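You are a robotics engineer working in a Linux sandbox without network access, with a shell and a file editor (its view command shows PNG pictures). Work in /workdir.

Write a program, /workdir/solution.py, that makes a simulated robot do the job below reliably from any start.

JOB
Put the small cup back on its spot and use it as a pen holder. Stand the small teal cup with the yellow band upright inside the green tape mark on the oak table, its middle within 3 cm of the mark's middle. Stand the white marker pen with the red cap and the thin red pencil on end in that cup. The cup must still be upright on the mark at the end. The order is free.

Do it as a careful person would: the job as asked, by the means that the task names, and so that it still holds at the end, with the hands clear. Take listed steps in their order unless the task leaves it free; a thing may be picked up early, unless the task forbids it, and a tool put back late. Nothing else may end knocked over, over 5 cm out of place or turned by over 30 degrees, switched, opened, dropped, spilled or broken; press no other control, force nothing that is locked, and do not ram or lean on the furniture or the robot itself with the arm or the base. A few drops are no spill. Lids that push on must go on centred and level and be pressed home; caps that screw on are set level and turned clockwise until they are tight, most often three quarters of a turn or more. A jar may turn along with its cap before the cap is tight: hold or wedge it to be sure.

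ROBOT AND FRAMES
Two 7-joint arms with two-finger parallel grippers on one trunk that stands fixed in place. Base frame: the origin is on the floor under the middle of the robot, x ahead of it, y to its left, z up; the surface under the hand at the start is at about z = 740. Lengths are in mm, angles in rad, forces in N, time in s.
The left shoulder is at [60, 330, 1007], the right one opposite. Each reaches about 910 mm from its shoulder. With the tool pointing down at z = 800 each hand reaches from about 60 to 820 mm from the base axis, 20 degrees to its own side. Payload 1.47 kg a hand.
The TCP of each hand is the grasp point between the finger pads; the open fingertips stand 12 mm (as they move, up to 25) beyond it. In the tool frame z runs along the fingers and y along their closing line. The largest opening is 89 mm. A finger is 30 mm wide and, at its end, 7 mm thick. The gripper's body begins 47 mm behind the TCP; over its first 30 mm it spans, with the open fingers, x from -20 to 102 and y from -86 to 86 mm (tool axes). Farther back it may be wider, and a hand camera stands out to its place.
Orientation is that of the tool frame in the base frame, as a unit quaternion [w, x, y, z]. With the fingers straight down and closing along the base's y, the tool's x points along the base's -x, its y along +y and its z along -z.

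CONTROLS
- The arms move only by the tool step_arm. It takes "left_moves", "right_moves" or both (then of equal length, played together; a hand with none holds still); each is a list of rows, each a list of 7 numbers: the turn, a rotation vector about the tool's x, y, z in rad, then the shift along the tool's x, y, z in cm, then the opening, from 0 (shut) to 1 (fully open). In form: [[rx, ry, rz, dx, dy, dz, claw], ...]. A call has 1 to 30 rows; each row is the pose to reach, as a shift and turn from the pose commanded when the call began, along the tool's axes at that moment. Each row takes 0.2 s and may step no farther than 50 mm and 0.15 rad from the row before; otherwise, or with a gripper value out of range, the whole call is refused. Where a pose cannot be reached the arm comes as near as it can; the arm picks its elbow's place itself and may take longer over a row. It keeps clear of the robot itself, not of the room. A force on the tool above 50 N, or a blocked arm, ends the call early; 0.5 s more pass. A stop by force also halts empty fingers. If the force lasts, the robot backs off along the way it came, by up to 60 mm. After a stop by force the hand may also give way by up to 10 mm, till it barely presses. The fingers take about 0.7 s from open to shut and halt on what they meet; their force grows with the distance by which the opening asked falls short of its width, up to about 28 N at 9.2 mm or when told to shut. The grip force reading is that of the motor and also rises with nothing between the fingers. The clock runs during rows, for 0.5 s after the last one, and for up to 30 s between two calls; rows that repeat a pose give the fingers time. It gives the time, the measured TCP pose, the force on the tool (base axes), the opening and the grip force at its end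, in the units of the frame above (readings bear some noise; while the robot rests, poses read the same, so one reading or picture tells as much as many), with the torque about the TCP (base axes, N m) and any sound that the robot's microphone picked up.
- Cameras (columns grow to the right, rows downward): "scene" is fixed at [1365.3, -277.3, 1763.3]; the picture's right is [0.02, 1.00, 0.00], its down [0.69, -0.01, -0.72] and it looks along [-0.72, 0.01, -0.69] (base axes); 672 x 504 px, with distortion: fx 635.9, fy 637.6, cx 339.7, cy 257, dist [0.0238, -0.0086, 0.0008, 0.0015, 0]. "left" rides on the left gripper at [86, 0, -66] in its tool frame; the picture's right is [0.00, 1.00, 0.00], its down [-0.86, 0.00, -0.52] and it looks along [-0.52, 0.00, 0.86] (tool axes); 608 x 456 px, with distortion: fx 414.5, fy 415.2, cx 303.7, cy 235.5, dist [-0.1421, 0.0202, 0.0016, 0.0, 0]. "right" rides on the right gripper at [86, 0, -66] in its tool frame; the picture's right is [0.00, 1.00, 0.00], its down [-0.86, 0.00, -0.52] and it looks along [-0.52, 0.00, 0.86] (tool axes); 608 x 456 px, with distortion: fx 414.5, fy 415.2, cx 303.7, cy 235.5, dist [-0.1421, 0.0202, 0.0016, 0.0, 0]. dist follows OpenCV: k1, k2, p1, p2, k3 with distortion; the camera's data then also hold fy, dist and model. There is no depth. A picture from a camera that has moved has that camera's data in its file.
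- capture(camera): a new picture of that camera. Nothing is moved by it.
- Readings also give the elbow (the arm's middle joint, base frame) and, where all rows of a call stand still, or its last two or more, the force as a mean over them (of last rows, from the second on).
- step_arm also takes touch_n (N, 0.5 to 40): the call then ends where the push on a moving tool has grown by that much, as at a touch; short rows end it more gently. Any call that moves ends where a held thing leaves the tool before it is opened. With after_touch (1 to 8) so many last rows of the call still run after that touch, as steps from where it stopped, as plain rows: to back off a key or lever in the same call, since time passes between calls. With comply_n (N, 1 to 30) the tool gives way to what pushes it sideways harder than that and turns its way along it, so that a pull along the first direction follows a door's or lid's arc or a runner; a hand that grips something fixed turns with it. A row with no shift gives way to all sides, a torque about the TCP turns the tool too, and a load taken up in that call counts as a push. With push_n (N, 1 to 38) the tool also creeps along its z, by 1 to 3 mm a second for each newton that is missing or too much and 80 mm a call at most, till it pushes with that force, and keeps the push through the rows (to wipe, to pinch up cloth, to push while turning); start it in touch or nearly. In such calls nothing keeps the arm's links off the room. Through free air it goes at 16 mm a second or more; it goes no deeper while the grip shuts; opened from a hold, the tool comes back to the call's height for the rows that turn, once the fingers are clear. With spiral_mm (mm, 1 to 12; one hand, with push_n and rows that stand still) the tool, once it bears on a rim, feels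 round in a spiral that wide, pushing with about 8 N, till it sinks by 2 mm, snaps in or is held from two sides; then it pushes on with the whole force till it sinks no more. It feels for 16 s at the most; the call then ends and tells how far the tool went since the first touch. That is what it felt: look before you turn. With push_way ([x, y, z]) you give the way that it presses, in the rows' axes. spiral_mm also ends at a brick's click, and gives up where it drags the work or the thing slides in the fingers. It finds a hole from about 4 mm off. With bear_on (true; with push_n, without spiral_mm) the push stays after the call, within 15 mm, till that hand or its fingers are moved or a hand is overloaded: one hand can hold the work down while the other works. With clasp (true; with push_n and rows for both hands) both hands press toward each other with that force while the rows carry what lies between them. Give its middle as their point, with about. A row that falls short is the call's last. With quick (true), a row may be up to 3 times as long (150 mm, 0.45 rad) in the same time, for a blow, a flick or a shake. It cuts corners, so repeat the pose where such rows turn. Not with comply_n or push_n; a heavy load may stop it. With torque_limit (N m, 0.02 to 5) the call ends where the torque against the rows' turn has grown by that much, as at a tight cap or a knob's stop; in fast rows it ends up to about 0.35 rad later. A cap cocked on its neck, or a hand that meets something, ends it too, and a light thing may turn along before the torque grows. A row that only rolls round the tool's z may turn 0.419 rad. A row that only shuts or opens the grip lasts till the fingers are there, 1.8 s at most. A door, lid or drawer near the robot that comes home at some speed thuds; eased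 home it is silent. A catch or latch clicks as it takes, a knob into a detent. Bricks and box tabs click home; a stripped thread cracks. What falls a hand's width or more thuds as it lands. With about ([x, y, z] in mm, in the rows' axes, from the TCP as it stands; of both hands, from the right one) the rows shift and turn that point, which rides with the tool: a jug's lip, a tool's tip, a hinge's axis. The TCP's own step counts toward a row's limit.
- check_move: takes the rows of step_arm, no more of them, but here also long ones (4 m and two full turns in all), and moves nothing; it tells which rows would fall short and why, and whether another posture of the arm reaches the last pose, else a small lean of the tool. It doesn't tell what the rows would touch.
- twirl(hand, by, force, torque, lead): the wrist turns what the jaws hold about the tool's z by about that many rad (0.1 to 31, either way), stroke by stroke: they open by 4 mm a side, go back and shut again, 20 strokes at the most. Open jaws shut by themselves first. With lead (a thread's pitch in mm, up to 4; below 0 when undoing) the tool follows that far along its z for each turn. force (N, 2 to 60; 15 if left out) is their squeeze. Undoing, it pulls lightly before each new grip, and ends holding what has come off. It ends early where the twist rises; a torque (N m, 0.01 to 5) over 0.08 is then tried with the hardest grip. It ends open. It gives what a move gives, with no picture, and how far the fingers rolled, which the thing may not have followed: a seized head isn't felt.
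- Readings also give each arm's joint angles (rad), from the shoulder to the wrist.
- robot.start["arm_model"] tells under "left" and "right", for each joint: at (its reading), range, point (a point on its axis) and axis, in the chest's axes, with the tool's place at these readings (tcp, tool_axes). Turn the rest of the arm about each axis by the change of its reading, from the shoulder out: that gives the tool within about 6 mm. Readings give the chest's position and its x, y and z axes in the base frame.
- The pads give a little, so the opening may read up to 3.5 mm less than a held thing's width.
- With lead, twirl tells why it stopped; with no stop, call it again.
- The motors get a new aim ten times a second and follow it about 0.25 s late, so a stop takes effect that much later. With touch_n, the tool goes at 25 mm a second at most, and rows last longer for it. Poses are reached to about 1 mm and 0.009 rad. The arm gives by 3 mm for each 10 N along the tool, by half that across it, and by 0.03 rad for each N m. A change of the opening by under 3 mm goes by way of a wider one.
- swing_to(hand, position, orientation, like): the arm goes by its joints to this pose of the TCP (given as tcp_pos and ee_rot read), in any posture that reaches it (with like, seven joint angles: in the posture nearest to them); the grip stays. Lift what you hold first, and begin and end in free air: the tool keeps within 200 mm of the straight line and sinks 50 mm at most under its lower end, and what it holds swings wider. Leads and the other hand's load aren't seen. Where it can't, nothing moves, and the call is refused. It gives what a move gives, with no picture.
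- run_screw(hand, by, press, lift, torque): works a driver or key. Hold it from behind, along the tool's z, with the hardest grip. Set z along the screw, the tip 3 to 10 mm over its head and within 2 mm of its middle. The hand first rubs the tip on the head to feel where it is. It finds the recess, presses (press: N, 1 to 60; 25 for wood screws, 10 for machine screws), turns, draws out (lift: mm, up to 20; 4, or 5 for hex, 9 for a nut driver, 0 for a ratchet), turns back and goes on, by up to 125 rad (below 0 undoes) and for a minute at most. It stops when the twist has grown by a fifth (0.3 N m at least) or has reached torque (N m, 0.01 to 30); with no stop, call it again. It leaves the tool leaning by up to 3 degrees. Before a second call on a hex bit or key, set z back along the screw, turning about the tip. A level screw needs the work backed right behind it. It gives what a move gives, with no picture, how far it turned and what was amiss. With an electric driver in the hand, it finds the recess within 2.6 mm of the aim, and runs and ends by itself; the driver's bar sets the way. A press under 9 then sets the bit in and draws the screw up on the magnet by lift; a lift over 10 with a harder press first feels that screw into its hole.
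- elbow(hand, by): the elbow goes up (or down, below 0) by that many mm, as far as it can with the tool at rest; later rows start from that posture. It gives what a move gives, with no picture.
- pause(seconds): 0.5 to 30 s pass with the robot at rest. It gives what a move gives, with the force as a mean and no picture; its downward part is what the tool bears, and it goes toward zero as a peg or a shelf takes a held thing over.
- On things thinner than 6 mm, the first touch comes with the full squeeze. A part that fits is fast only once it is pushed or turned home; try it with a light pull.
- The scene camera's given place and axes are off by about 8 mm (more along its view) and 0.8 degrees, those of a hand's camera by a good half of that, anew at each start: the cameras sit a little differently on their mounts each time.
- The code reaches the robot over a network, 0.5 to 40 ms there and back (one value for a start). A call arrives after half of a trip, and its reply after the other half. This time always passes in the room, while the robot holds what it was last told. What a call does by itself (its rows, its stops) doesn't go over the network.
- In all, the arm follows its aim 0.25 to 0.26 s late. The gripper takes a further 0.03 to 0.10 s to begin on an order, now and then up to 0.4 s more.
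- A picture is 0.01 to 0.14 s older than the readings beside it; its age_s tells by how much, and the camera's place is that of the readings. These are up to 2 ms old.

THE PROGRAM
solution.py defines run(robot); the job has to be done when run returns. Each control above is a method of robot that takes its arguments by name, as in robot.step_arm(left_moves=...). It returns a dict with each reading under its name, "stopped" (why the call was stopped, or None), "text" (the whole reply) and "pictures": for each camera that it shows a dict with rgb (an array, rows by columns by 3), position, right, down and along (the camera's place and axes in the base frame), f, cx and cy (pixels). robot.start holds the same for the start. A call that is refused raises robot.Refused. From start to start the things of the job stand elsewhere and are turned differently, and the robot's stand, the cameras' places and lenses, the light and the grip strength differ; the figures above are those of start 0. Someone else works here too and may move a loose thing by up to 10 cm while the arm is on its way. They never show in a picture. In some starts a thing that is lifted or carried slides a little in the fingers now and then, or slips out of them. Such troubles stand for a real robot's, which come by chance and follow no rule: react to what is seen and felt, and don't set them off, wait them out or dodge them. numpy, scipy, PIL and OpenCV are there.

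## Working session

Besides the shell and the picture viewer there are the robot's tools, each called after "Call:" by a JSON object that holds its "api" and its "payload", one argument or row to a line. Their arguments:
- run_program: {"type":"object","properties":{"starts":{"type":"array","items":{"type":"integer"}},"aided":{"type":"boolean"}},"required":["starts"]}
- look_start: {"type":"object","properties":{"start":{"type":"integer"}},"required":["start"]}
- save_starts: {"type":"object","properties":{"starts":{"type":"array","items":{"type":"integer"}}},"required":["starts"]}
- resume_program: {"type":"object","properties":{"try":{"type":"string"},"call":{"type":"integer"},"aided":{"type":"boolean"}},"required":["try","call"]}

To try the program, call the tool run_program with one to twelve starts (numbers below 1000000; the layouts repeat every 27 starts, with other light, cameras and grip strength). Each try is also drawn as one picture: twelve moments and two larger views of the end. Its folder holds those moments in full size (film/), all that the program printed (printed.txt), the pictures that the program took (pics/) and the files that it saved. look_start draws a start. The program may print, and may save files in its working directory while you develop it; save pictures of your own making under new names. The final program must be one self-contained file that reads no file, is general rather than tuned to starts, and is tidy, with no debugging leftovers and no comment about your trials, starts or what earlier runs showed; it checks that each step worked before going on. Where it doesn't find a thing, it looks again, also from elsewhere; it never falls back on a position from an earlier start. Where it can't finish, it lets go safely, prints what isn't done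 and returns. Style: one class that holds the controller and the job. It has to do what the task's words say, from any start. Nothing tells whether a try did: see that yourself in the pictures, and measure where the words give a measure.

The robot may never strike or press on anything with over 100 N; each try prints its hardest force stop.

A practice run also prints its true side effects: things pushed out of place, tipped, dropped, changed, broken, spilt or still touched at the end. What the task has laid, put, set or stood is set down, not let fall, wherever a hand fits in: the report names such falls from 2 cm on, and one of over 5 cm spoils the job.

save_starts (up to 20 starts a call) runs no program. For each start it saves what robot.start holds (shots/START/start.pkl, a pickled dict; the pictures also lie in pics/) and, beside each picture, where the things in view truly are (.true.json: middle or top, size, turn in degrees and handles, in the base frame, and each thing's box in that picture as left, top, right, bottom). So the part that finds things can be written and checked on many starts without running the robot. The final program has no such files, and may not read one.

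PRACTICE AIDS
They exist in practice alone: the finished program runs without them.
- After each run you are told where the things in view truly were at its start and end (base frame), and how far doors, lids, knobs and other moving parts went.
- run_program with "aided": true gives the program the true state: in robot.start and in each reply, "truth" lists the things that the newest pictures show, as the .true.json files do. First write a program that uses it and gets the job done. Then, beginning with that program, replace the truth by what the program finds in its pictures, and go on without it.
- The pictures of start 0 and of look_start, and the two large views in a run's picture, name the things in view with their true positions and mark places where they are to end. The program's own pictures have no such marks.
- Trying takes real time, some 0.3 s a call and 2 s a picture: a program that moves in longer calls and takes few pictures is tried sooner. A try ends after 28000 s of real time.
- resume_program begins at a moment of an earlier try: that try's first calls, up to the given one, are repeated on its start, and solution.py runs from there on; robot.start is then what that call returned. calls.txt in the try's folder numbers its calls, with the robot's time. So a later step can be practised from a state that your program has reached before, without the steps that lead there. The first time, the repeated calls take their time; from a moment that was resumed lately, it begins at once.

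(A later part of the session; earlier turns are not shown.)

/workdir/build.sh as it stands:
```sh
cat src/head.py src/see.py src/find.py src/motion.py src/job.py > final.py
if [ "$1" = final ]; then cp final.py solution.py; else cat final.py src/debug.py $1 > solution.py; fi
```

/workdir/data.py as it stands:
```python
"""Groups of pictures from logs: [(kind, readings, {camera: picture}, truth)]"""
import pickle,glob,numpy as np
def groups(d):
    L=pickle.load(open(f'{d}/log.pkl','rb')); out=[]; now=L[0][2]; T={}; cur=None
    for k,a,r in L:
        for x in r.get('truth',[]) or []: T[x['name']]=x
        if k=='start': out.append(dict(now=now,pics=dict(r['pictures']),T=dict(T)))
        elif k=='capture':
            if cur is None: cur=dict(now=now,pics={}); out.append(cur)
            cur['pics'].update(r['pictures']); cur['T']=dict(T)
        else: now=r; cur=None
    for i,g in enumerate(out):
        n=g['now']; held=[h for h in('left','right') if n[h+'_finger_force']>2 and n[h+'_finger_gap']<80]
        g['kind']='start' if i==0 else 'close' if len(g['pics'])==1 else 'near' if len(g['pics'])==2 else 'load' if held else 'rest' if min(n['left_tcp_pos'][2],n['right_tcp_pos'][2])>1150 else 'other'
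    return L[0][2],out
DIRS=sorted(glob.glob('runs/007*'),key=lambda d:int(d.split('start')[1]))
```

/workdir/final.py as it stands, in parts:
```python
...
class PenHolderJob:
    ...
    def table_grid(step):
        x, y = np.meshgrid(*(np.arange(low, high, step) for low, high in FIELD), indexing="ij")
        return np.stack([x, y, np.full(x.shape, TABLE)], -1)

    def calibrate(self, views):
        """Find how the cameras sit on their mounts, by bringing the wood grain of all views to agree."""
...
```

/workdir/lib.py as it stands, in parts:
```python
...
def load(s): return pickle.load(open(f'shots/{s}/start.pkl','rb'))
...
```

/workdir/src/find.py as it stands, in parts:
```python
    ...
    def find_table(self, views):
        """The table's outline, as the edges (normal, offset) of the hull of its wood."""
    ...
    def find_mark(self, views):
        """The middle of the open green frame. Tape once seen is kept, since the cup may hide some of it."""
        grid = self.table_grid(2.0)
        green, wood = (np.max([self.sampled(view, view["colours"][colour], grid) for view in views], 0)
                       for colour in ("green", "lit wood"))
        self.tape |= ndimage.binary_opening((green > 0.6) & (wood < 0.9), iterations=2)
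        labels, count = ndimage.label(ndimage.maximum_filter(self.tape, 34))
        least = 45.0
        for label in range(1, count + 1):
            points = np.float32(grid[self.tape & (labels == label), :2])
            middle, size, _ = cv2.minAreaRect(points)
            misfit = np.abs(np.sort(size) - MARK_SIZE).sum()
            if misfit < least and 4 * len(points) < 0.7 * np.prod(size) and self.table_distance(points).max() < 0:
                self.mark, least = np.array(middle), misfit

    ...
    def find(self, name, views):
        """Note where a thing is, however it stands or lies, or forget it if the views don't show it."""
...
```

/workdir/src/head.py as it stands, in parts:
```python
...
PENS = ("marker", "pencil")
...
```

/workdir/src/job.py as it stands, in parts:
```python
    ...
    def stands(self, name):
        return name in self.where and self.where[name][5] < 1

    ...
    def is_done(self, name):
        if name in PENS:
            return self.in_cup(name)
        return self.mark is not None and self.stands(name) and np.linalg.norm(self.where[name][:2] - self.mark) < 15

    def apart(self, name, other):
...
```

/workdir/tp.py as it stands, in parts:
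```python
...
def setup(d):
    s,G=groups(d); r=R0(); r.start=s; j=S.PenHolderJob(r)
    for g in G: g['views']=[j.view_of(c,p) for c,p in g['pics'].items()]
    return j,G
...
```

Call:
{"api": "run_program", "payload": {
  "starts": [0,1,2,3,5,6,10,12,13,14,17,21]
}}

```text
start 0: the program ran to its end; ended at 158 s after 120 calls; force stops 0; side effects: none; picture: runs/008_start0/film.png
truly, at the start (base frame, mm): small cup middle [259.0, -185.0, 780.0], turned -165.0 degrees; green tape mark top [533.0, -445.0, 740.0], turned -90.0 degrees; marker pen middle [488.0, -162.0, 749.0], turned 168.0 degrees; pencil middle [719.0, -267.0, 744.0], turned 12.0 degrees; foam windscreen middle [720.0, -117.0, 777.0], turned -26.0 degrees
truly, at the end (base frame, mm): small cup middle [531.0, -434.0, 780.0], turned -145.0 degrees; green tape mark top [533.0, -445.0, 740.0], turned -90.0 degrees; marker pen middle [527.0, -450.0, 811.0], turned 76.0 degrees; pencil middle [521.0, -442.0, 826.0], turned 105.0 degrees
truly, parts that move: microphone mute button slides from 0 (shut) to 2 (open) mm: -0 at the start, -0 to -0 on the way, -0 at the end; speaker play button slides from 0 (shut) to 2 (open) mm: -0 at the start, -0 to -0 on the way, -0 at the end; speaker volume down button slides from 0 (shut) to 2 (open) mm: -0 at the start, -0 to -0 on the way, -0 at the end; speaker volume up button slides from 0 (shut) to 2 (open) mm: -0 at the start, -0 to -0 on the way, -0 at the end
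Setback at 56 s: the marker is no longer where it was
Done: the cup stands on its mark with the marker and the pencil in it.
real 318 cpu 35

start 1: the program ran to its end; ended at 189 s after 145 calls; force stops 0; side effects: none; picture: runs/008_start1/film.png
truly, at the start (base frame, mm): small cup middle [375.0, -177.0, 780.0], turned -15.0 degrees; green tape mark top [583.0, -395.0, 740.0], turned -90.0 degrees; marker pen middle [329.0, 16.0, 749.0], turned -122.0 degrees; pencil middle [523.0, -133.0, 744.0], turned -44.0 degrees; foam windscreen middle [770.0, -67.0, 777.0], turned -26.0 degrees
truly, at the end (base frame, mm): small cup middle [583.0, -379.0, 780.0], turned -19.0 degrees; green tape mark top [583.0, -395.0, 740.0], turned -90.0 degrees; marker pen middle [595.0, -391.0, 811.0], turned 120.0 degrees; pencil middle [588.0, -403.0, 819.0], turned -55.0 degrees
truly, parts that move: microphone mute button slides from 0 (shut) to 2 (open) mm: -0 at the start, -0 to -0 on the way, -0 at the end
Setback at 55 s: the marker is no longer where it was
Setback at 86 s: the marker has left the fingers
Done: the cup stands on its mark with the marker and the pencil in it.
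real 380 cpu 41

start 2: the program ran to its end; ended at 184 s after 137 calls; force stops 0; side effects: none; picture: runs/008_start2/film.png
truly, at the start (base frame, mm): small cup middle [607.0, 5.0, 780.0], turned -12.0 degrees; green tape mark top [667.0, 245.0, 740.0], turned 90.0 degrees; marker pen middle [803.0, -120.0, 749.0], turned 28.0 degrees; pencil middle [543.0, 287.0, 744.0], turned -69.0 degrees; foam windscreen middle [480.0, -83.0, 777.0], turned 154.0 degrees; microphone middle [425.0, -55.0, 768.0], turned 154.0 degrees; black speaker middle [314.0, 219.0, 802.0], turned -38.0 degrees
truly, at the end (base frame, mm): small cup middle [670.0, 238.0, 780.0], turned 8.0 degrees; green tape mark top [667.0, 245.0, 740.0], turned 90.0 degrees; marker pen middle [679.0, 251.0, 811.0], turned -141.0 degrees; pencil middle [687.0, 241.0, 827.0], turned -118.0 degrees
truly, parts that move: speaker volume up button slides from 0 (shut) to 2 (open) mm: -0 at the start, -0 to -0 on the way, -0 at the end; speaker play button slides from 0 (shut) to 2 (open) mm: -0 at the start, -0 to -0 on the way, -0 at the end; microphone mute button slides from 0 (shut) to 2 (open) mm: -0 at the start, -0 to -0 on the way, -0 at the end; yellow pole clamp slides from -547 (shut) to 514 (open) mm: -0 at the start, -0 to -0 on the way, -0 at the end
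Done: the cup stands on its mark with the marker and the pencil in it.
real 373 cpu 35

start 3: the program ran to its end; ended at 146 s after 106 calls; force stops 0; side effects: none; picture: runs/008_start3/film.png
truly, at the start (base frame, mm): small cup middle [379.0, -257.0, 780.0], turned 39.0 degrees; green tape mark top [633.0, -445.0, 740.0], turned -90.0 degrees; marker pen middle [372.0, -6.0, 749.0], turned 101.0 degrees; pencil middle [641.0, -182.0, 744.0], turned 127.0 degrees
truly, at the end (base frame, mm): small cup middle [632.0, -439.0, 780.0], turned 39.0 degrees; green tape mark top [633.0, -445.0, 740.0], turned -90.0 degrees; marker pen middle [639.0, -454.0, 811.0], turned 105.0 degrees; pencil middle [627.0, -462.0, 819.0], turned -77.0 degrees
truly, parts that move: yellow pole clamp slides from -547 (shut) to 514 (open) mm: -0 at the start, -0 to -0 on the way, -0 at the end; clamp thumb screw turns from 0 (shut) to 180 (open) degrees: 0 at the start, 0 to 0 on the way, 0 at the end; microphone mute button slides from 0 (shut) to 2 (open) mm: -0 at the start, -0 to -0 on the way, -0 at the end
Done: the cup stands on its mark with the marker and the pencil in it.
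real 315 cpu 29

start 5: the program ran to its end; ended at 163 s after 120 calls; force stops 0; side effects: none; picture: runs/008_start5/film.png
truly, at the start (base frame, mm): small cup middle [550.0, 114.0, 780.0], turned 48.0 degrees; green tape mark top [617.0, 194.0, 740.0], turned 90.0 degrees; marker pen middle [774.0, -269.0, 749.0], turned -121.0 degrees; pencil middle [603.0, -87.0, 744.0], turned -52.0 degrees; foam windscreen middle [430.0, -133.0, 777.0], turned 154.0 degrees; microphone middle [375.0, -106.0, 768.0], turned 154.0 degrees; microphone mute button middle [344.0, -90.0, 783.0], slid to -0.0 (shut 0.0, open 2.0); black speaker middle [264.0, 169.0, 802.0], turned -38.0 degrees
truly, at the end (base frame, mm): small cup middle [619.0, 187.0, 780.0], turned 47.0 degrees; marker pen middle [632.0, 199.0, 811.0], turned 51.0 degrees; pencil middle [621.0, 211.0, 818.0], turned -124.0 degrees
truly, parts that move: microphone mute button slides from 0 (shut) to 2 (open) mm: -0 at the start, -0 to -0 on the way, -0 at the end; speaker volume up button slides from 0 (shut) to 2 (open) mm: -0 at the start, -0 to -0 on the way, -0 at the end
Setback at 58 s: the marker is no longer where it was
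Done: the cup stands on its mark with the marker and the pencil in it.
real 346 cpu 34

start 6: the program ran to its end; ended at 180 s after 130 calls; force stops 0; side effects: none; picture: runs/008_start6/film.png
truly, at the start (base frame, mm): small cup middle [647.0, -115.0, 780.0], turned -26.0 degrees; green tape mark top [617.0, 245.0, 740.0], turned 90.0 degrees; marker pen middle [783.0, -84.0, 749.0], turned 82.0 degrees; pencil middle [430.0, 271.0, 744.0], turned 66.0 degrees; black speaker middle [264.0, 219.0, 802.0], turned -38.0 degrees; cereal bowl middle [330.0, -670.0, 774.0], turned 90.0 degrees; blue wooden block middle [570.0, -600.0, 760.0], turned 87.0 degrees; green wooden block middle [630.0, -700.0, 760.0], turned 121.0 degrees; yellow wooden block middle [520.0, -490.0, 760.0], turned 104.0 degrees; red wooden block middle [620.0, -520.0, 760.0], turned 70.0 degrees; red tomato tub middle [310.0, -480.0, 780.0], turned 120.0 degrees; yellow corn tub middle [620.0, -820.0, 768.0], turned 120.0 degrees; microphone mute button middle [344.0, -40.0, 783.0], slid to -0.0 (shut 0.0, open 2.0); microphone middle [375.0, -55.0, 768.0], turned 154.0 degrees; grey tray middle [380.0, -930.0, 757.0], turned -180.0 degrees
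truly, at the end (base frame, mm): small cup middle [619.0, 240.0, 780.0], turned -6.0 degrees; green tape mark top [617.0, 245.0, 740.0], turned 90.0 degrees; marker pen middle [628.0, 255.0, 811.0], turned 75.0 degrees; pencil middle [641.0, 243.0, 816.0], turned -158.0 degrees
truly, parts that move: microphone mute button slides from 0 (shut) to 2 (open) mm: -0 at the start, -0 to -0 on the way, -0 at the end; speaker volume up button slides from 0 (shut) to 2 (open) mm: -0 at the start, -0 to -0 on the way, -0 at the end; yellow pole clamp slides from -547 (shut) to 514 (open) mm: -0 at the start, -0 to -0 on the way, -0 at the end
Done: the cup stands on its mark with the marker and the pencil in it.
real 347 cpu 36

start 10: the program ran to its end; ended at 146 s after 106 calls; force stops 0; side effects: none; picture: runs/008_start10/film.png
truly, at the start (base frame, mm): small cup middle [787.0, 85.0, 780.0], turned 33.0 degrees; green tape mark top [617.0, 244.0, 740.0], turned 90.0 degrees; marker pen middle [670.0, -138.0, 749.0], turned 72.0 degrees; pencil middle [583.0, 341.0, 744.0], turned 13.0 degrees; microphone mute button middle [344.0, -40.0, 783.0], slid to -0.0 (shut 0.0, open 2.0); foam windscreen middle [430.0, -83.0, 777.0], turned 154.0 degrees; microphone middle [375.0, -56.0, 768.0], turned 154.0 degrees; black speaker middle [264.0, 219.0, 802.0], turned -38.0 degrees
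truly, at the end (base frame, mm): small cup middle [619.0, 236.0, 780.0], turned 53.0 degrees; green tape mark top [617.0, 244.0, 740.0], turned 90.0 degrees; marker pen middle [624.0, 252.0, 811.0], turned 82.0 degrees; pencil middle [636.0, 221.0, 816.0], turned 154.0 degrees
truly, parts that move: microphone mute button slides from 0 (shut) to 2 (open) mm: -0 at the start, -0 to -0 on the way, -0 at the end; speaker volume up button slides from 0 (shut) to 2 (open) mm: -0 at the start, -0 to -0 on the way, -0 at the end
Done: the cup stands on its mark with the marker and the pencil in it.
real 293 cpu 29

start 12: the program ran to its end; ended at 138 s after 101 calls; force stops 0; side effects: none; picture: runs/008_start12/film.png
truly, at the start (base frame, mm): small cup middle [772.0, 149.0, 780.0], turned -94.0 degrees; green tape mark top [617.0, 195.0, 740.0], turned 90.0 degrees; marker pen middle [711.0, 12.0, 749.0], turned -160.0 degrees; pencil middle [437.0, 237.0, 744.0], turned -108.0 degrees; microphone mute button middle [344.0, -90.0, 783.0], slid to -0.0 (shut 0.0, open 2.0); foam windscreen middle [430.0, -133.0, 777.0], turned 154.0 degrees; microphone middle [376.0, -105.0, 768.0], turned 154.0 degrees; black speaker middle [264.0, 169.0, 802.0], turned -38.0 degrees
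truly, at the end (base frame, mm): small cup middle [617.0, 187.0, 780.0], turned -95.0 degrees; marker pen middle [626.0, 201.0, 811.0], turned 59.0 degrees; pencil middle [636.0, 175.0, 818.0], turned -15.0 degrees
truly, parts that move: microphone mute button slides from 0 (shut) to 2 (open) mm: -0 at the start, -0 to -0 on the way, -0 at the end; speaker volume up button slides from 0 (shut) to 2 (open) mm: -0 at the start, -0 to -0 on the way, -0 at the end
Done: the cup stands on its mark with the marker and the pencil in it.
real 300 cpu 28

start 13: the program ran to its end; ended at 155 s after 113 calls; force stops 0; side effects: none; picture: runs/008_start13/film.png
truly, at the start (base frame, mm): small cup middle [612.0, -138.0, 780.0], turned -115.0 degrees; green tape mark top [617.0, 195.0, 740.0], turned 90.0 degrees; marker pen middle [784.0, -70.0, 749.0], turned -53.0 degrees; pencil middle [406.0, 58.0, 744.0], turned 52.0 degrees; microphone mute button middle [344.0, -90.0, 783.0], slid to -0.0 (shut 0.0, open 2.0); foam windscreen middle [430.0, -133.0, 777.0], turned 154.0 degrees; microphone middle [376.0, -105.0, 768.0], turned 154.0 degrees; black speaker middle [264.0, 169.0, 802.0], turned -38.0 degrees
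truly, at the end (base frame, mm): small cup middle [617.0, 186.0, 780.0], turned -53.0 degrees; green tape mark top [617.0, 195.0, 740.0], turned 90.0 degrees; marker pen middle [626.0, 199.0, 810.0], turned -132.0 degrees; pencil middle [640.0, 195.0, 820.0], turned 52.0 degrees
truly, parts that move: microphone mute button slides from 0 (shut) to 2 (open) mm: -0 at the start, -0 to -0 on the way, -0 at the end; speaker volume up button slides from 0 (shut) to 2 (open) mm: -0 at the start, -0 to -0 on the way, -0 at the end
Setback at 21 s: the cup is no longer where it was
Done: the cup stands on its mark with the marker and the pencil in it.
real 318 cpu 37

start 14: the program ran to its end; ended at 177 s after 129 calls; force stops 0; side effects: none; picture: runs/008_start14/film.png
truly, at the start (base frame, mm): small cup middle [679.0, -141.0, 780.0], turned 122.0 degrees; green tape mark top [667.0, 195.0, 740.0], turned 90.0 degrees; marker pen middle [786.0, -137.0, 749.0], turned 80.0 degrees; pencil middle [491.0, 54.0, 744.0], turned 118.0 degrees; speaker volume up button middle [289.0, 137.0, 838.0], slid to -0.0 (shut 0.0, open 2.0); black speaker middle [314.0, 169.0, 802.0], turned -38.0 degrees; red tomato tub middle [360.0, -530.0, 780.0], turned 120.0 degrees; cereal bowl middle [380.0, -720.0, 774.0], turned 90.0 degrees; microphone mute button middle [394.0, -90.0, 783.0], slid to -0.0 (shut 0.0, open 2.0); yellow wooden block middle [570.0, -540.0, 760.0], turned 104.0 degrees; microphone middle [426.0, -105.0, 768.0], turned 154.0 degrees; blue wooden block middle [620.0, -650.0, 760.0], turned 87.0 degrees
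truly, at the end (base frame, mm): small cup middle [669.0, 189.0, 780.0], turned -174.0 degrees; green tape mark top [667.0, 195.0, 740.0], turned 90.0 degrees; marker pen middle [679.0, 204.0, 811.0], turned 60.0 degrees; pencil middle [691.0, 183.0, 817.0], turned -5.0 degrees
truly, parts that move: speaker volume up button slides from 0 (shut) to 2 (open) mm: -0 at the start, -0 to -0 on the way, -0 at the end; microphone mute button slides from 0 (shut) to 2 (open) mm: -0 at the start, -0 to -0 on the way, -0 at the end; speaker play button slides from 0 (shut) to 2 (open) mm: -0 at the start, -0 to -0 on the way, -0 at the end; speaker volume down button slides from 0 (shut) to 2 (open) mm: -0 at the start, -0 to -0 on the way, -0 at the end; speaker power button slides from 0 (shut) to 2 (open) mm: -0 at the start, -0 to -0 on the way, -0 at the end
Done: the cup stands on its mark with the marker and the pencil in it.
real 368 cpu 36

start 17: the program ran to its end; ended at 175 s after 131 calls; force stops 0; side effects: none; picture: runs/008_start17/film.png
truly, at the start (base frame, mm): small cup middle [799.0, 176.0, 780.0], turned -116.0 degrees; green tape mark top [617.0, 194.0, 740.0], turned 90.0 degrees; marker pen middle [526.0, 66.0, 749.0], turned 54.0 degrees; pencil middle [476.0, 219.0, 744.0], turned 60.0 degrees; black speaker middle [264.0, 169.0, 802.0], turned -38.0 degrees; microphone mute button middle [344.0, -90.0, 783.0], slid to -0.0 (shut 0.0, open 2.0); foam windscreen middle [430.0, -133.0, 777.0], turned 154.0 degrees; microphone middle [375.0, -106.0, 768.0], turned 154.0 degrees
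truly, at the end (base frame, mm): small cup middle [620.0, 191.0, 780.0], turned -125.0 degrees; green tape mark top [617.0, 194.0, 740.0], turned 90.0 degrees; marker pen middle [637.0, 196.0, 811.0], turned -178.0 degrees; pencil middle [640.0, 180.0, 817.0], turned 172.0 degrees
truly, parts that move: microphone mute button slides from 0 (shut) to 2 (open) mm: -0 at the start, -0 to -0 on the way, -0 at the end; speaker volume up button slides from 0 (shut) to 2 (open) mm: -0 at the start, -0 to -0 on the way, -0 at the end
Setback at 34 s: the cup has left the fingers
Done: the cup stands on its mark with the marker and the pencil in it.
real 357 cpu 37

start 21: the program ran to its end; ended at 265 s after 199 calls; force stops 0; side effects: none; picture: runs/008_start21/film.png
truly, at the start (base frame, mm): small cup middle [597.0, 44.0, 780.0], turned 35.0 degrees; green tape mark top [617.0, 194.0, 740.0], turned 90.0 degrees; marker pen middle [852.0, -247.0, 749.0], turned 8.0 degrees; pencil middle [663.0, -40.0, 744.0], turned 170.0 degrees; microphone mute button middle [344.0, -90.0, 783.0], slid to -0.0 (shut 0.0, open 2.0); foam windscreen middle [430.0, -133.0, 777.0], turned 154.0 degrees; black speaker middle [264.0, 169.0, 802.0], turned -38.0 degrees; microphone middle [375.0, -106.0, 768.0], turned 154.0 degrees
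truly, at the end (base frame, mm): small cup middle [618.0, 188.0, 780.0], turned 75.0 degrees; marker pen middle [619.0, 205.0, 811.0], turned 89.0 degrees; pencil middle [608.0, 209.0, 819.0], turned 91.0 degrees
truly, parts that move: microphone mute button slides from 0 (shut) to 2 (open) mm: -0 at the start, -0 to -0 on the way, -0 at the end; speaker volume up button slides from 0 (shut) to 2 (open) mm: -0 at the start, -0 to -0 on the way, -0 at the end; yellow pole clamp slides from -547 (shut) to 514 (open) mm: -0 at the start, -0 to -0 on the way, -0 at the end
Setback at 56 s: the marker is no longer where it was
Setback at 131 s: the marker has left the fingers
Setback at 164 s: the marker has left the fingers
Done: the cup stands on its mark with the marker and the pencil in it.
real 507 cpu 55
```

View /workdir/runs/008_start1/film.png

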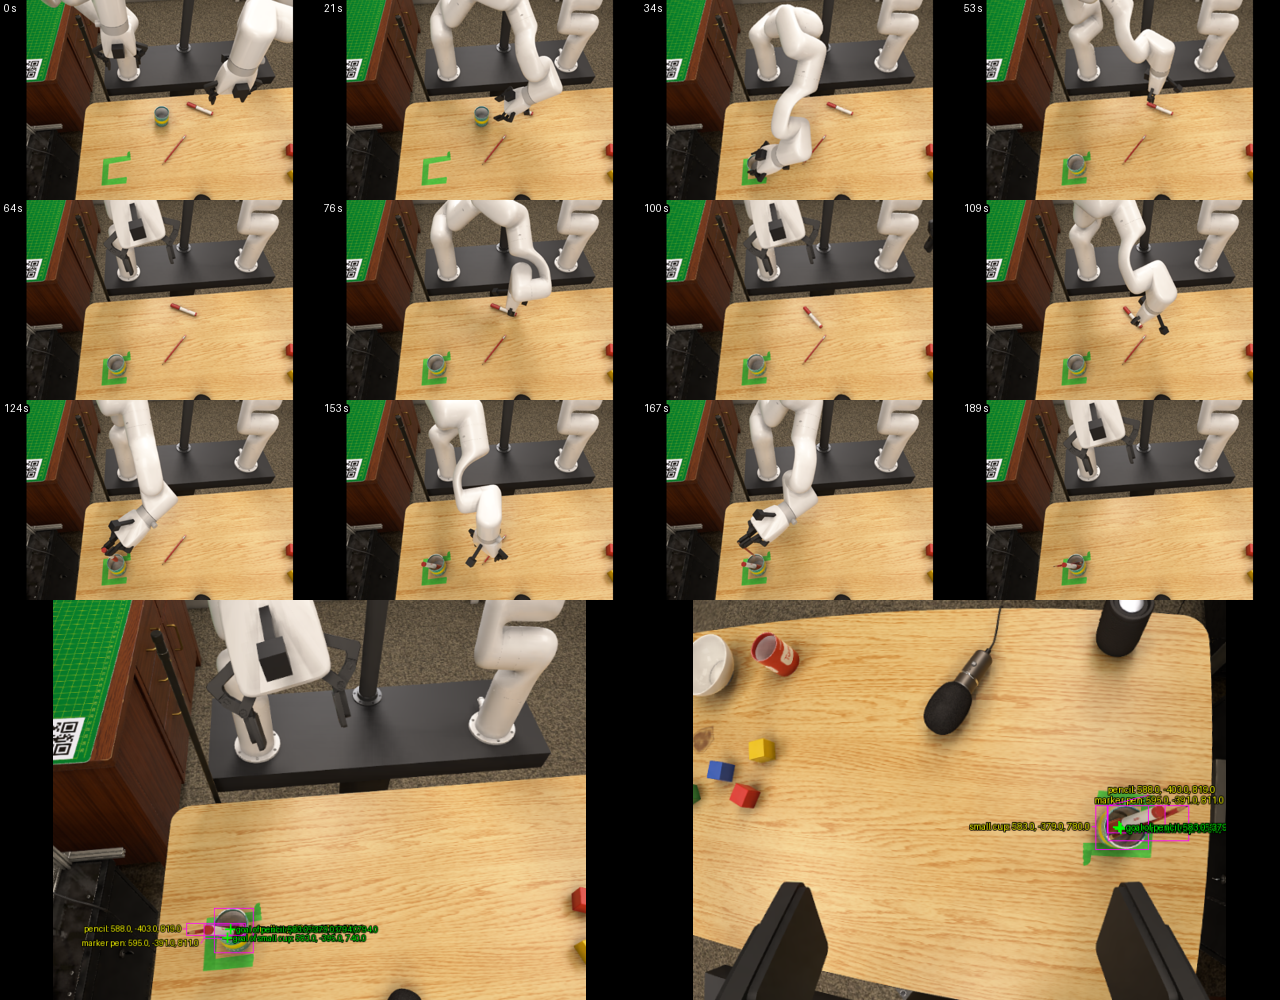

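```bash
cd /workdir; sed 's/array//g; s/np.float64//g; s/  */ /g' runs/008_start1/notes.txt | grep -v "0.0, None" | cut -c1-170; for d in runs/008*; do echo $d $(grep feel_down $d/notes.txt | awk '{print $3}'); done
```

```text
 11.8 fit ('cup', 'fit_standing', 5, 1.81, ([ 376.18, -176.52, 740. , -0. , 0. , 0. ]))
 11.8 fit ('cup', 'fit_lying', 5, 0.04, ([ 333.38, -167.25, 772.5 , -0.22, 0. , 1.57]))
 11.8 fit ('marker', 'fit_lying', 5, 4.4, ([295.33, -41.19, 748.7 , 1.01, 0. , 1.57]))
 11.8 fit ('marker', 'fit_in_cup', 5, 0.02, ([ 393.57, -190.49, 746.61, 1.6 , 0. , 0.23]))
 11.8 fit ('pencil', 'fit_lying', 5, 3.44, ([ 588.02, -193.74, 743.8 , 2.37, 0. , 1.57]))
 11.8 fit ('pencil', 'fit_in_cup', 5, -0.01, ([ 363.05, -200.34, 745.14, 0.93, 0. , 0.39]))
 11.8 survey (([ 582., -387.]), ['cup', 'marker', 'pencil'], None)
 11.8 plan_carry ('cup', 'left', None)
 11.8 plan_carry ('cup', 'right', ((2.5), ([ 376.18, -176.52, 740. , -1.75, 0. , 0. ]), (756.0), ([ 582. , -387. , 740. , -1.75, 0. , 0. ])))
 21.3 fit ('cup', 'fit_near', 2, 1.14, ([ 376.74, -178.07, 740. , -1.75, 0. , 0. ]))
 22.7 fit ('cup', 'fit_near', 2, 1.09, ([ 378.09, -176.53, 740. , -1.75, 0. , 0. ]))
 30.2 plan_carry ('cup', 'right', ((1.4), ([ 378.09, -176.53, 740. , -1.75, 0. , 0. ]), (756.0), ([ 582. , -387. , 740. , -1.75, 0. , 0. ])))
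 35.6 feel_down 15.7
 46.1 fit ('cup', 'fit_standing', 5, 1.21, ([ 583.83, -379.64, 740. , -0. , 0. , 0. ]))
 46.1 fit ('cup', 'fit_lying', 5, -0.0, ([ 591.83, -429.73, 772.5 , 1.71, 0. , 1.57]))
 46.1 fit ('marker', 'fit_lying', 5, 4.35, ([295.02, -40.59, 748.7 , 1.01, 0. , 1.57]))
 46.1 fit ('marker', 'fit_in_cup', 5, 0.11, ([ 562.03, -384.34, 746.61, 0.87, -0. , 0.39]))
 46.1 fit ('pencil', 'fit_lying', 5, 3.42, ([ 587.84, -192.99, 743.8 , 2.38, -0. , 1.57]))
 46.1 fit ('pencil', 'fit_in_cup', 5, -0.0, ([ 603.18, -398.75, 745.14, 1.85, 0. , 0.41]))
 46.1 survey (([ 582., -387.]), ['cup', 'marker', 'pencil'], None)
 46.1 plan_carry ('marker', 'left', ((2.6), ([366.88, 73.69, 748.7 , -2.13, 0. , 1.57]), (764.7), ([ 583.83, -373.64, 744. , -1.31, 0. , 0.14])))
 46.1 plan_carry ('marker', 'right', ((2.2), ([366.88, 73.69, 748.7 , -2.13, 0. , 1.57]), (764.7), ([ 577.83, -376.64, 744. , -0.79, 0. , 0.14])))
 53.4 fit ('marker', 'fit_near', 2, 1.59, ([367.07, 73.62, 748.7 , -2.12, 0. , 1.57]))
 55.2 fit ('marker', 'fit_near', 2, 0.34, ([384.4 , 48.53, 748.7 , -2.08, 0. , 1.57]))
 64.4 fit ('cup', 'fit_standing', 5, 1.23, ([ 584.27, -379.55, 740. , -0. , 0. , 0. ]))
 64.4 fit ('cup', 'fit_lying', 5, 0.01, ([ 583.07, -431.64, 772.5 , 1.54, -0. , 1.57]))
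 64.4 fit ('marker', 'fit_lying', 5, 4.37, ([ 296.3 , -122.54, 748.7 , 1.05, 0. , 1.57]))
 64.4 fit ('marker', 'fit_in_cup', 5, 0.1, ([ 562.04, -381.38, 746.61, 0.89, 0. , 0.38]))
 64.4 fit ('pencil', 'fit_lying', 5, 3.5, ([ 587.54, -193.09, 743.8 , 2.37, 0. , 1.57]))
 64.4 fit ('pencil', 'fit_in_cup', 5, -0.0, ([ 599. , -402.42, 745.14, 1.76, 0. , 0.43]))
 64.4 survey (([ 581.84, -387.73]), ['cup', 'marker', 'pencil'], None)
 64.4 plan_carry ('marker', 'left', ((2.8), ([362.99, -5.16, 748.7 , -2.09, 0. , 1.57]), (764.7), ([ 581.27, -373.55, 744. , -1.05, 0. , 0.14])))
 64.4 plan_carry ('marker', 'right', ((2.4), ([ 296.3 , -122.54, 748.7 , 1.05, 0. , 1.57]), (764.7), ([ 578.27, -376.55, 744. , -0.52, 0. , 0.14])))
 74.2 fit ('marker', 'fit_near', 2, 1.58, ([ 296.64, -123.76, 748.7 , 1.06, 0. , 1.57]))
 76.0 fit ('marker', 'fit_near', 2, 1.2, ([ 296.04, -121.96, 748.7 , 1.05, 0. , 1.57]))
 80.2 feel_down -2.2
 83.6 plan_carry ('marker', 'right', ((1.6), ([ 295.41, -121.59, 748.7 , 1.05, 0. , 1.57]), (764.7), ([ 578.27, -376.55, 744. , -0.52, 0. , 0.14])))
 101.0 fit ('cup', 'fit_standing', 5, 1.24, ([ 583.69, -379.69, 740. , -0. , 0. , 0. ]))
 101.0 fit ('cup', 'fit_lying', 5, 0.02, ([ 587.88, -430.18, 772.5 , 1.62, 0. , 1.57]))
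 101.0 fit ('marker', 'fit_lying', 5, 4.36, ([ 307.37, -157.41, 748.7 , 0.54, 0. , 1.57]))
 101.0 fit ('marker', 'fit_in_cup', 5, 0.12, ([ 561.51, -381.98, 746.61, 0.9 , 0. , 0.36]))
 101.0 fit ('pencil', 'fit_lying', 5, 3.44, ([ 588.01, -193.24, 743.8 , 2.38, 0. , 1.57]))
 101.0 fit ('pencil', 'fit_in_cup', 5, -0.0, ([ 597.6 , -403.06, 745.14, 1.72, 0. , 0.42]))
 101.0 survey (([ 581.84, -387.73]), ['cup', 'marker', 'pencil'], None)
 101.0 plan_carry ('marker', 'left', ((5.1), ([ 307.37, -157.41, 748.7 , 0.54, 0. , 1.57]), (764.7), ([ 577.69, -376.69, 744. , -0.52, 0. , 0.14])))
 101.0 plan_carry ('marker', 'right', ((4.1), ([ 307.37, -157.41, 748.7 , 0.54, 0. , 1.57]), (764.7), ([ 580.69, -373.69, 744. , -1.05, 0. , 0.14])))
 108.5 fit ('marker', 'fit_near', 2, 1.39, ([ 306.28, -157.94, 748.7 , 0.54, 0. , 1.57]))
 110.3 fit ('marker', 'fit_near', 2, 1.15, ([ 307.4 , -157.36, 748.7 , 0.54, 0. , 1.57]))
 114.6 feel_down -1.6
 117.8 plan_carry ('marker', 'right', ((2.6), ([ 307.74, -157.93, 748.7 , 0.54, 0. , 1.57]), (764.7), ([ 580.69, -373.69, 744. , -1.05, 0. , 0.14])))
 123.9 fit ('marker', 'fit_near', 3, 0.6, ([ 583.54, -373.68, 843.59, -1.05, -0. , 0.12]))
 123.9 follow_held [ 580.69 -373.69 847. -1.05 -0. 0.14]
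 123.9 fit ('cup', 'fit_near', 3, 0.54, ([ 584.07, -378.76, 740. , -0. , 0. , 0. ]))
 131.8 feel_down 4.1
 145.9 fit ('cup', 'fit_standing', 5, 0.96, ([ 584.2 , -379.25, 740. , -0. , 0. , 0. ]))
 145.9 fit ('cup', 'fit_lying', 5, -0.15, ([ 586.23, -431.01, 772.5 , 1.6 , 0. , 1.57]))
 145.9 fit ('marker', 'fit_lying', 5, 0.16, ([ 633.36, -468.7 , 748.7 , 2.09, 0. , 1.57]))
 145.9 fit ('marker', 'fit_lying', 5, 0.35, ([ 618.89, -448.6 , 829.7 , 2. , 0. , 1.57]))
 145.9 fit ('marker', 'fit_in_cup', 5, 2.19, ([ 584.64, -371.25, 746.61, -1.13, 0. , 0.36]))
 145.9 fit ('pencil', 'fit_lying', 5, 3.46, ([ 587.83, -193. , 743.8 , 2.38, -0. , 1.57]))
 145.9 fit ('pencil', 'fit_in_cup', 5, 0.02, ([ 572.67, -357.26, 745.14, -1.04, 0. , 0.45]))
 145.9 survey (([ 581.84, -387.73]), ['cup', 'marker', 'pencil'], None)
 145.9 plan_carry ('pencil', 'left', ((5.7), ([ 587.83, -193. , 743.8 , 2.38, 0. , 1.57]), (759.8), ([ 566.2 , -382.25, 744. , 5.24, 0. , 0.14])))
 145.9 plan_carry ('pencil', 'right', ((3.3), ([463.8 , -73.84, 743.8 , -0.77, 0. , 1.57]), (759.8), ([ 566.2 , -382.25, 744. , -1.05, 0. , 0.14])))
 152.8 fit ('pencil', 'fit_near', 2, 0.6, ([463.71, -73.5 , 743.8 , -0.77, 0. , 1.57]))
 154.6 fit ('pencil', 'fit_near', 2, 0.58, ([463.2 , -73.36, 743.8 , -0.76, 0. , 1.57]))
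 158.6 feel_down -1.1
 162.0 plan_carry ('pencil', 'right', ((1.9), ([463.24, -73.31, 743.8 , -0.76, 0. , 1.57]), (759.8), ([ 566.2 , -382.25, 744. , -1.05, 0. , 0.14])))
 166.7 fit ('pencil', 'fit_near', 3, 0.15, ([ 565.91, -380.43, 846.18, -1.05, -0. , 0.15]))
 166.7 follow_held [ 566.2 -382.25 847. -1.05 -0. 0.14]
 166.7 fit ('cup', 'fit_near', 3, 0.76, ([ 583.88, -380.14, 740. , -0. , 0. , 0. ]))
 175.0 feel_down 2.6
 189.2 fit ('cup', 'fit_standing', 5, 0.95, ([ 583.79, -380.22, 740. , -0. , 0. , 0. ]))
 189.2 fit ('cup', 'fit_lying', 5, -0.17, ([ 592.43, -429.76, 772.5 , 1.72, 0. , 1.57]))
 189.2 fit ('marker', 'fit_lying', 5, 0.08, ([ 628.67, -471.99, 748.7 , 1.99, 0. , 1.57]))
 189.2 fit ('marker', 'fit_lying', 5, 0.6, ([ 620.5 , -463.32, 829.7 , 1.9 , 0. , 1.57]))
 189.2 fit ('marker', 'fit_in_cup', 5, 2.22, ([ 582.68, -372.8 , 746.61, -1.03, 0. , 0.36]))
 189.2 fit ('pencil', 'fit_lying', 5, -0.17, ([846.38, 292.67, 743.8 , 0.84, 0. , 1.57]))
 189.2 fit ('pencil', 'fit_lying', 5, -0.13, ([ 635.17, -480.63, 824.8 , 2.11, 0. , 1.57]))
 189.2 fit ('pencil', 'fit_in_cup', 5, 0.61, ([ 560.65, -365.92, 745.14, -0.94, 0. , 0.58]))
 189.2 survey (([ 581.85, -387.74]), ['cup', 'marker', 'pencil'], None)
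runs/008_start0 0.2 -2.4 0.7 -1.2 0.1
runs/008_start1 15.7 -2.2 -1.6 4.1 -1.1 2.6
runs/008_start10 -0.0 -2.2 0.3 -0.6 -1.4
runs/008_start12 0.9 -1.7 1.4 -0.8 5.5
runs/008_start13 0.9 -1.3 3.3 -1.1 2.8
runs/008_start14 3.3 2.2 -0.6 -1.7 5.7 -1.1 5.8
runs/008_start17 1.4 -1.8 1.8 -1.3 1.2
runs/008_start2 -0.2 -1.8 0.3 -1.5 4.4 -1.4 0.6
runs/008_start21 0.5 -1.3 -0.1 -1.6 -1.7 -2.4 1.3 -1.3 2.1
runs/008_start3 0.0 -2.2 0.3 -0.8 6.4
runs/008_start5 -0.0 -1.7 0.9 -1.1 -0.5
runs/008_start6 0.8 2.3 0.5 -1.7 3.9 -1.2 -1.5
```

```bash
cd /workdir && export OMP_NUM_THREADS=1 && cat > calls.py <<'E'
import pickle,sys,numpy as np
L=pickle.load(open(f'runs/{sys.argv[1]}/log.pkl','rb')); a0,a1=map(float,sys.argv[2:4])
for i,(k,a,r) in enumerate(L):
    if k in('capture','start') or not a0<=r['t']<=a1: continue
    h=a.get('hand') or [x for x in a if x.endswith('moves')][0][:-6]
    T=[(x['name'][:7],x['centre'],x.get('tilt')) for x in r.get('truth',[]) if len(sys.argv)>4 and sys.argv[4] in x['name']]
    print(i,r['t'],k[:4],h[0],len(a.get(h+'_moves',[])),a.get('touch_n',''),np.round(r[h+'_tcp_pos']),'gap',r[h+'_finger_gap'],r[h+'_finger_force'],r[h+'_ft_force'],(r['stopped'] or '')[11:55],[l[:80] for l in r['text'].splitlines() if 'thud' in l or 'ound' in l],*T)
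E
python calls.py 008_start17 26 45; python calls.py 008_start1 28 38
cat > t12.py <<'E'
from tp import *
from scipy import ndimage
for d in DIRS:
    j,G=setup(d); V=G[0]['views']+G[1]['views']+G[2]['views']; j.calibrate(V); j.find_table(V)
    V=G[1]['views']+G[2]['views']; j.find_mark(V); m=np.array(G[2]['T']['green tape mark']['top'][:2])
    grid=j.table_grid(2.0); p=np.float32(grid[j.tape,:2]); p=p[np.linalg.norm(p-m,axis=1)<130]; mo=cv2.moments(cv2.convexHull(p))
    print(j.mark-m,np.array([mo['m10'],mo['m01']])/mo['m00']-m,p.mean(0)-m,np.percentile(p,[8,92],axis=0).mean(0)-m)
E
python t12.py
```

```text
20 27.3 step l 12 4 [795. 176. 797.] gap 88.7 0.1 [0.0, -0.4, 1.3]  []
21 29.2 step l 4  [795. 176. 797.] gap 74.0 0.0 [0.0, 0.7, 0.6]  []
22 30.9 step l 2  [795. 176. 797.] gap 65.5 27.8 [0.5, -0.6, -0.1]  []
23 33.6 step l 9  [626. 186. 815.] gap 0.0 22.5 [0.0, -0.5, -0.6] row 9 (left hand): the held thing left the t []
24 35.5 step l 4  [626. 186. 815.] gap 30.1 0.1 [0.2, 0.1, -1.0]  []
25 37.1 step l 5  [626. 187. 885.] gap 30.1 0.1 [0.8, -0.2, 0.3]  []
26 39.5 swin l 0  [ 435.  229. 1225.] gap 30.1 0.0 [0.7, -0.1, -0.6]  []
27 40.8 step l 2  [ 434.  229. 1224.] gap 88.7 0.1 [-1.1, -0.7, -0.2]  []
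28 42.2 swin r 0  [ 435. -229. 1224.] gap 88.7 0.1 [0.1, 0.4, 0.0]  []
31 43.6 swin r 0  [ 520. -217. 1300.] gap 88.7 0.1 [-0.5, -0.7, 0.2]  []
32 45.0 swin l 0  [ 521.  217. 1299.] gap 88.7 0.0 [0.1, 0.0, 0.1]  []
20 28.6 step r 4  [ 379. -172.  796.] gap 73.8 0.0 [0.2, -0.1, -0.4]  []
21 30.2 step r 2  [ 379. -172.  796.] gap 65.5 27.0 [0.2, -0.1, -0.5]  []
22 34.0 step r 15  [ 583. -383.  812.] gap 65.0 26.3 [-0.3, 0.3, 2.1]  []
23 34.7 step r 1  [ 582. -383.  812.] gap 65.0 25.3 [0.6, -1.2, 0.2]  []
24 35.6 step r 1 2 [ 582. -383.  812.] gap 65.0 25.9 [0.5, 0.3, -0.2] row 1 (right hand): the force on the tool ch []
25 37.7 step r 6  [ 582. -382.  812.] gap 88.8 0.1 [1.2, -0.6, -0.8]  []
[-2.  6.] [1.6 4.9] [ 3.8 -5.7] [7. 1.]
[-1.  8.] [2.5 6. ] [ 5.1 -5.2] [8. 1.]
[ 2. -7.] [-1.7 -5.5] [-4.2  5.2] [-7. -1.]
[-3.  8.] [0.6 6.4] [ 3.1 -4.6] [5. 2.]
[ 2. -5.] [-1.4 -3.4] [-4.2  7.7] [-7.  1.]
[-0.8  4.9] [2.9 3.4] [ 4.9 -7.5] [ 7. -1.]
[ 1. -8.] [-2.5 -6.1] [-4.8  2.2] [-8. -4.]
[ 2.  -6.9] [-2.  -5.5] [-4.   5.3] [-7.  -1.5]
[-7.1 -4.9] [-7.1 -1.9] [-17.2  16.4] [-11.   5.]
[ 2. -5.] [-1.9 -3.9] [-4.2  7. ] [-7.  0.]
[ 1. -5.] [-2.3 -3.2] [-4.4  7.6] [-7.  1.]
[ 2. -5.] [-1.4 -3.1] [-4.1  7.8] [-7.  2.]
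```

```bash
cd /workdir && cat > ed.py <<'E'
def sub(f,a,b):
    s=open(f).read(); assert s.count(a)==1,(f,a,s.count(a)); open(f,'w').write(s.replace(a,b))
def cut(f,a,b,new=''):
    s=open(f).read(); i=s.index(a); k=s.index(b,i) if b else len(s); open(f,'w').write(s[:i]+new+s[k:])
H,F,Mo,J,Se='src/head.py','src/find.py','src/motion.py','src/job.py','src/see.py'
E
python - <<'E'
from ed import *
sub(F,'self.mark, least = np.array(middle), misfit','self.mark, least = (2 * np.array(middle) + points.mean(0)) / 3, misfit')
sub(J,'''        return self.mark is not None and self.stands(name) and np.linalg.norm(self.where[name][:2] - self.mark) < 15
''','''        allowed = 20 if any(map(self.in_cup, PENS)) else 13
        return self.mark is not None and self.stands(name) and np.hypot(*self.where[name][:2] - self.mark) < allowed
''')
E
sh build.sh; rm -rf runs/00[1-6]*/log.pkl runs/00[1-6]*/pics
```

```text
(no output)
```

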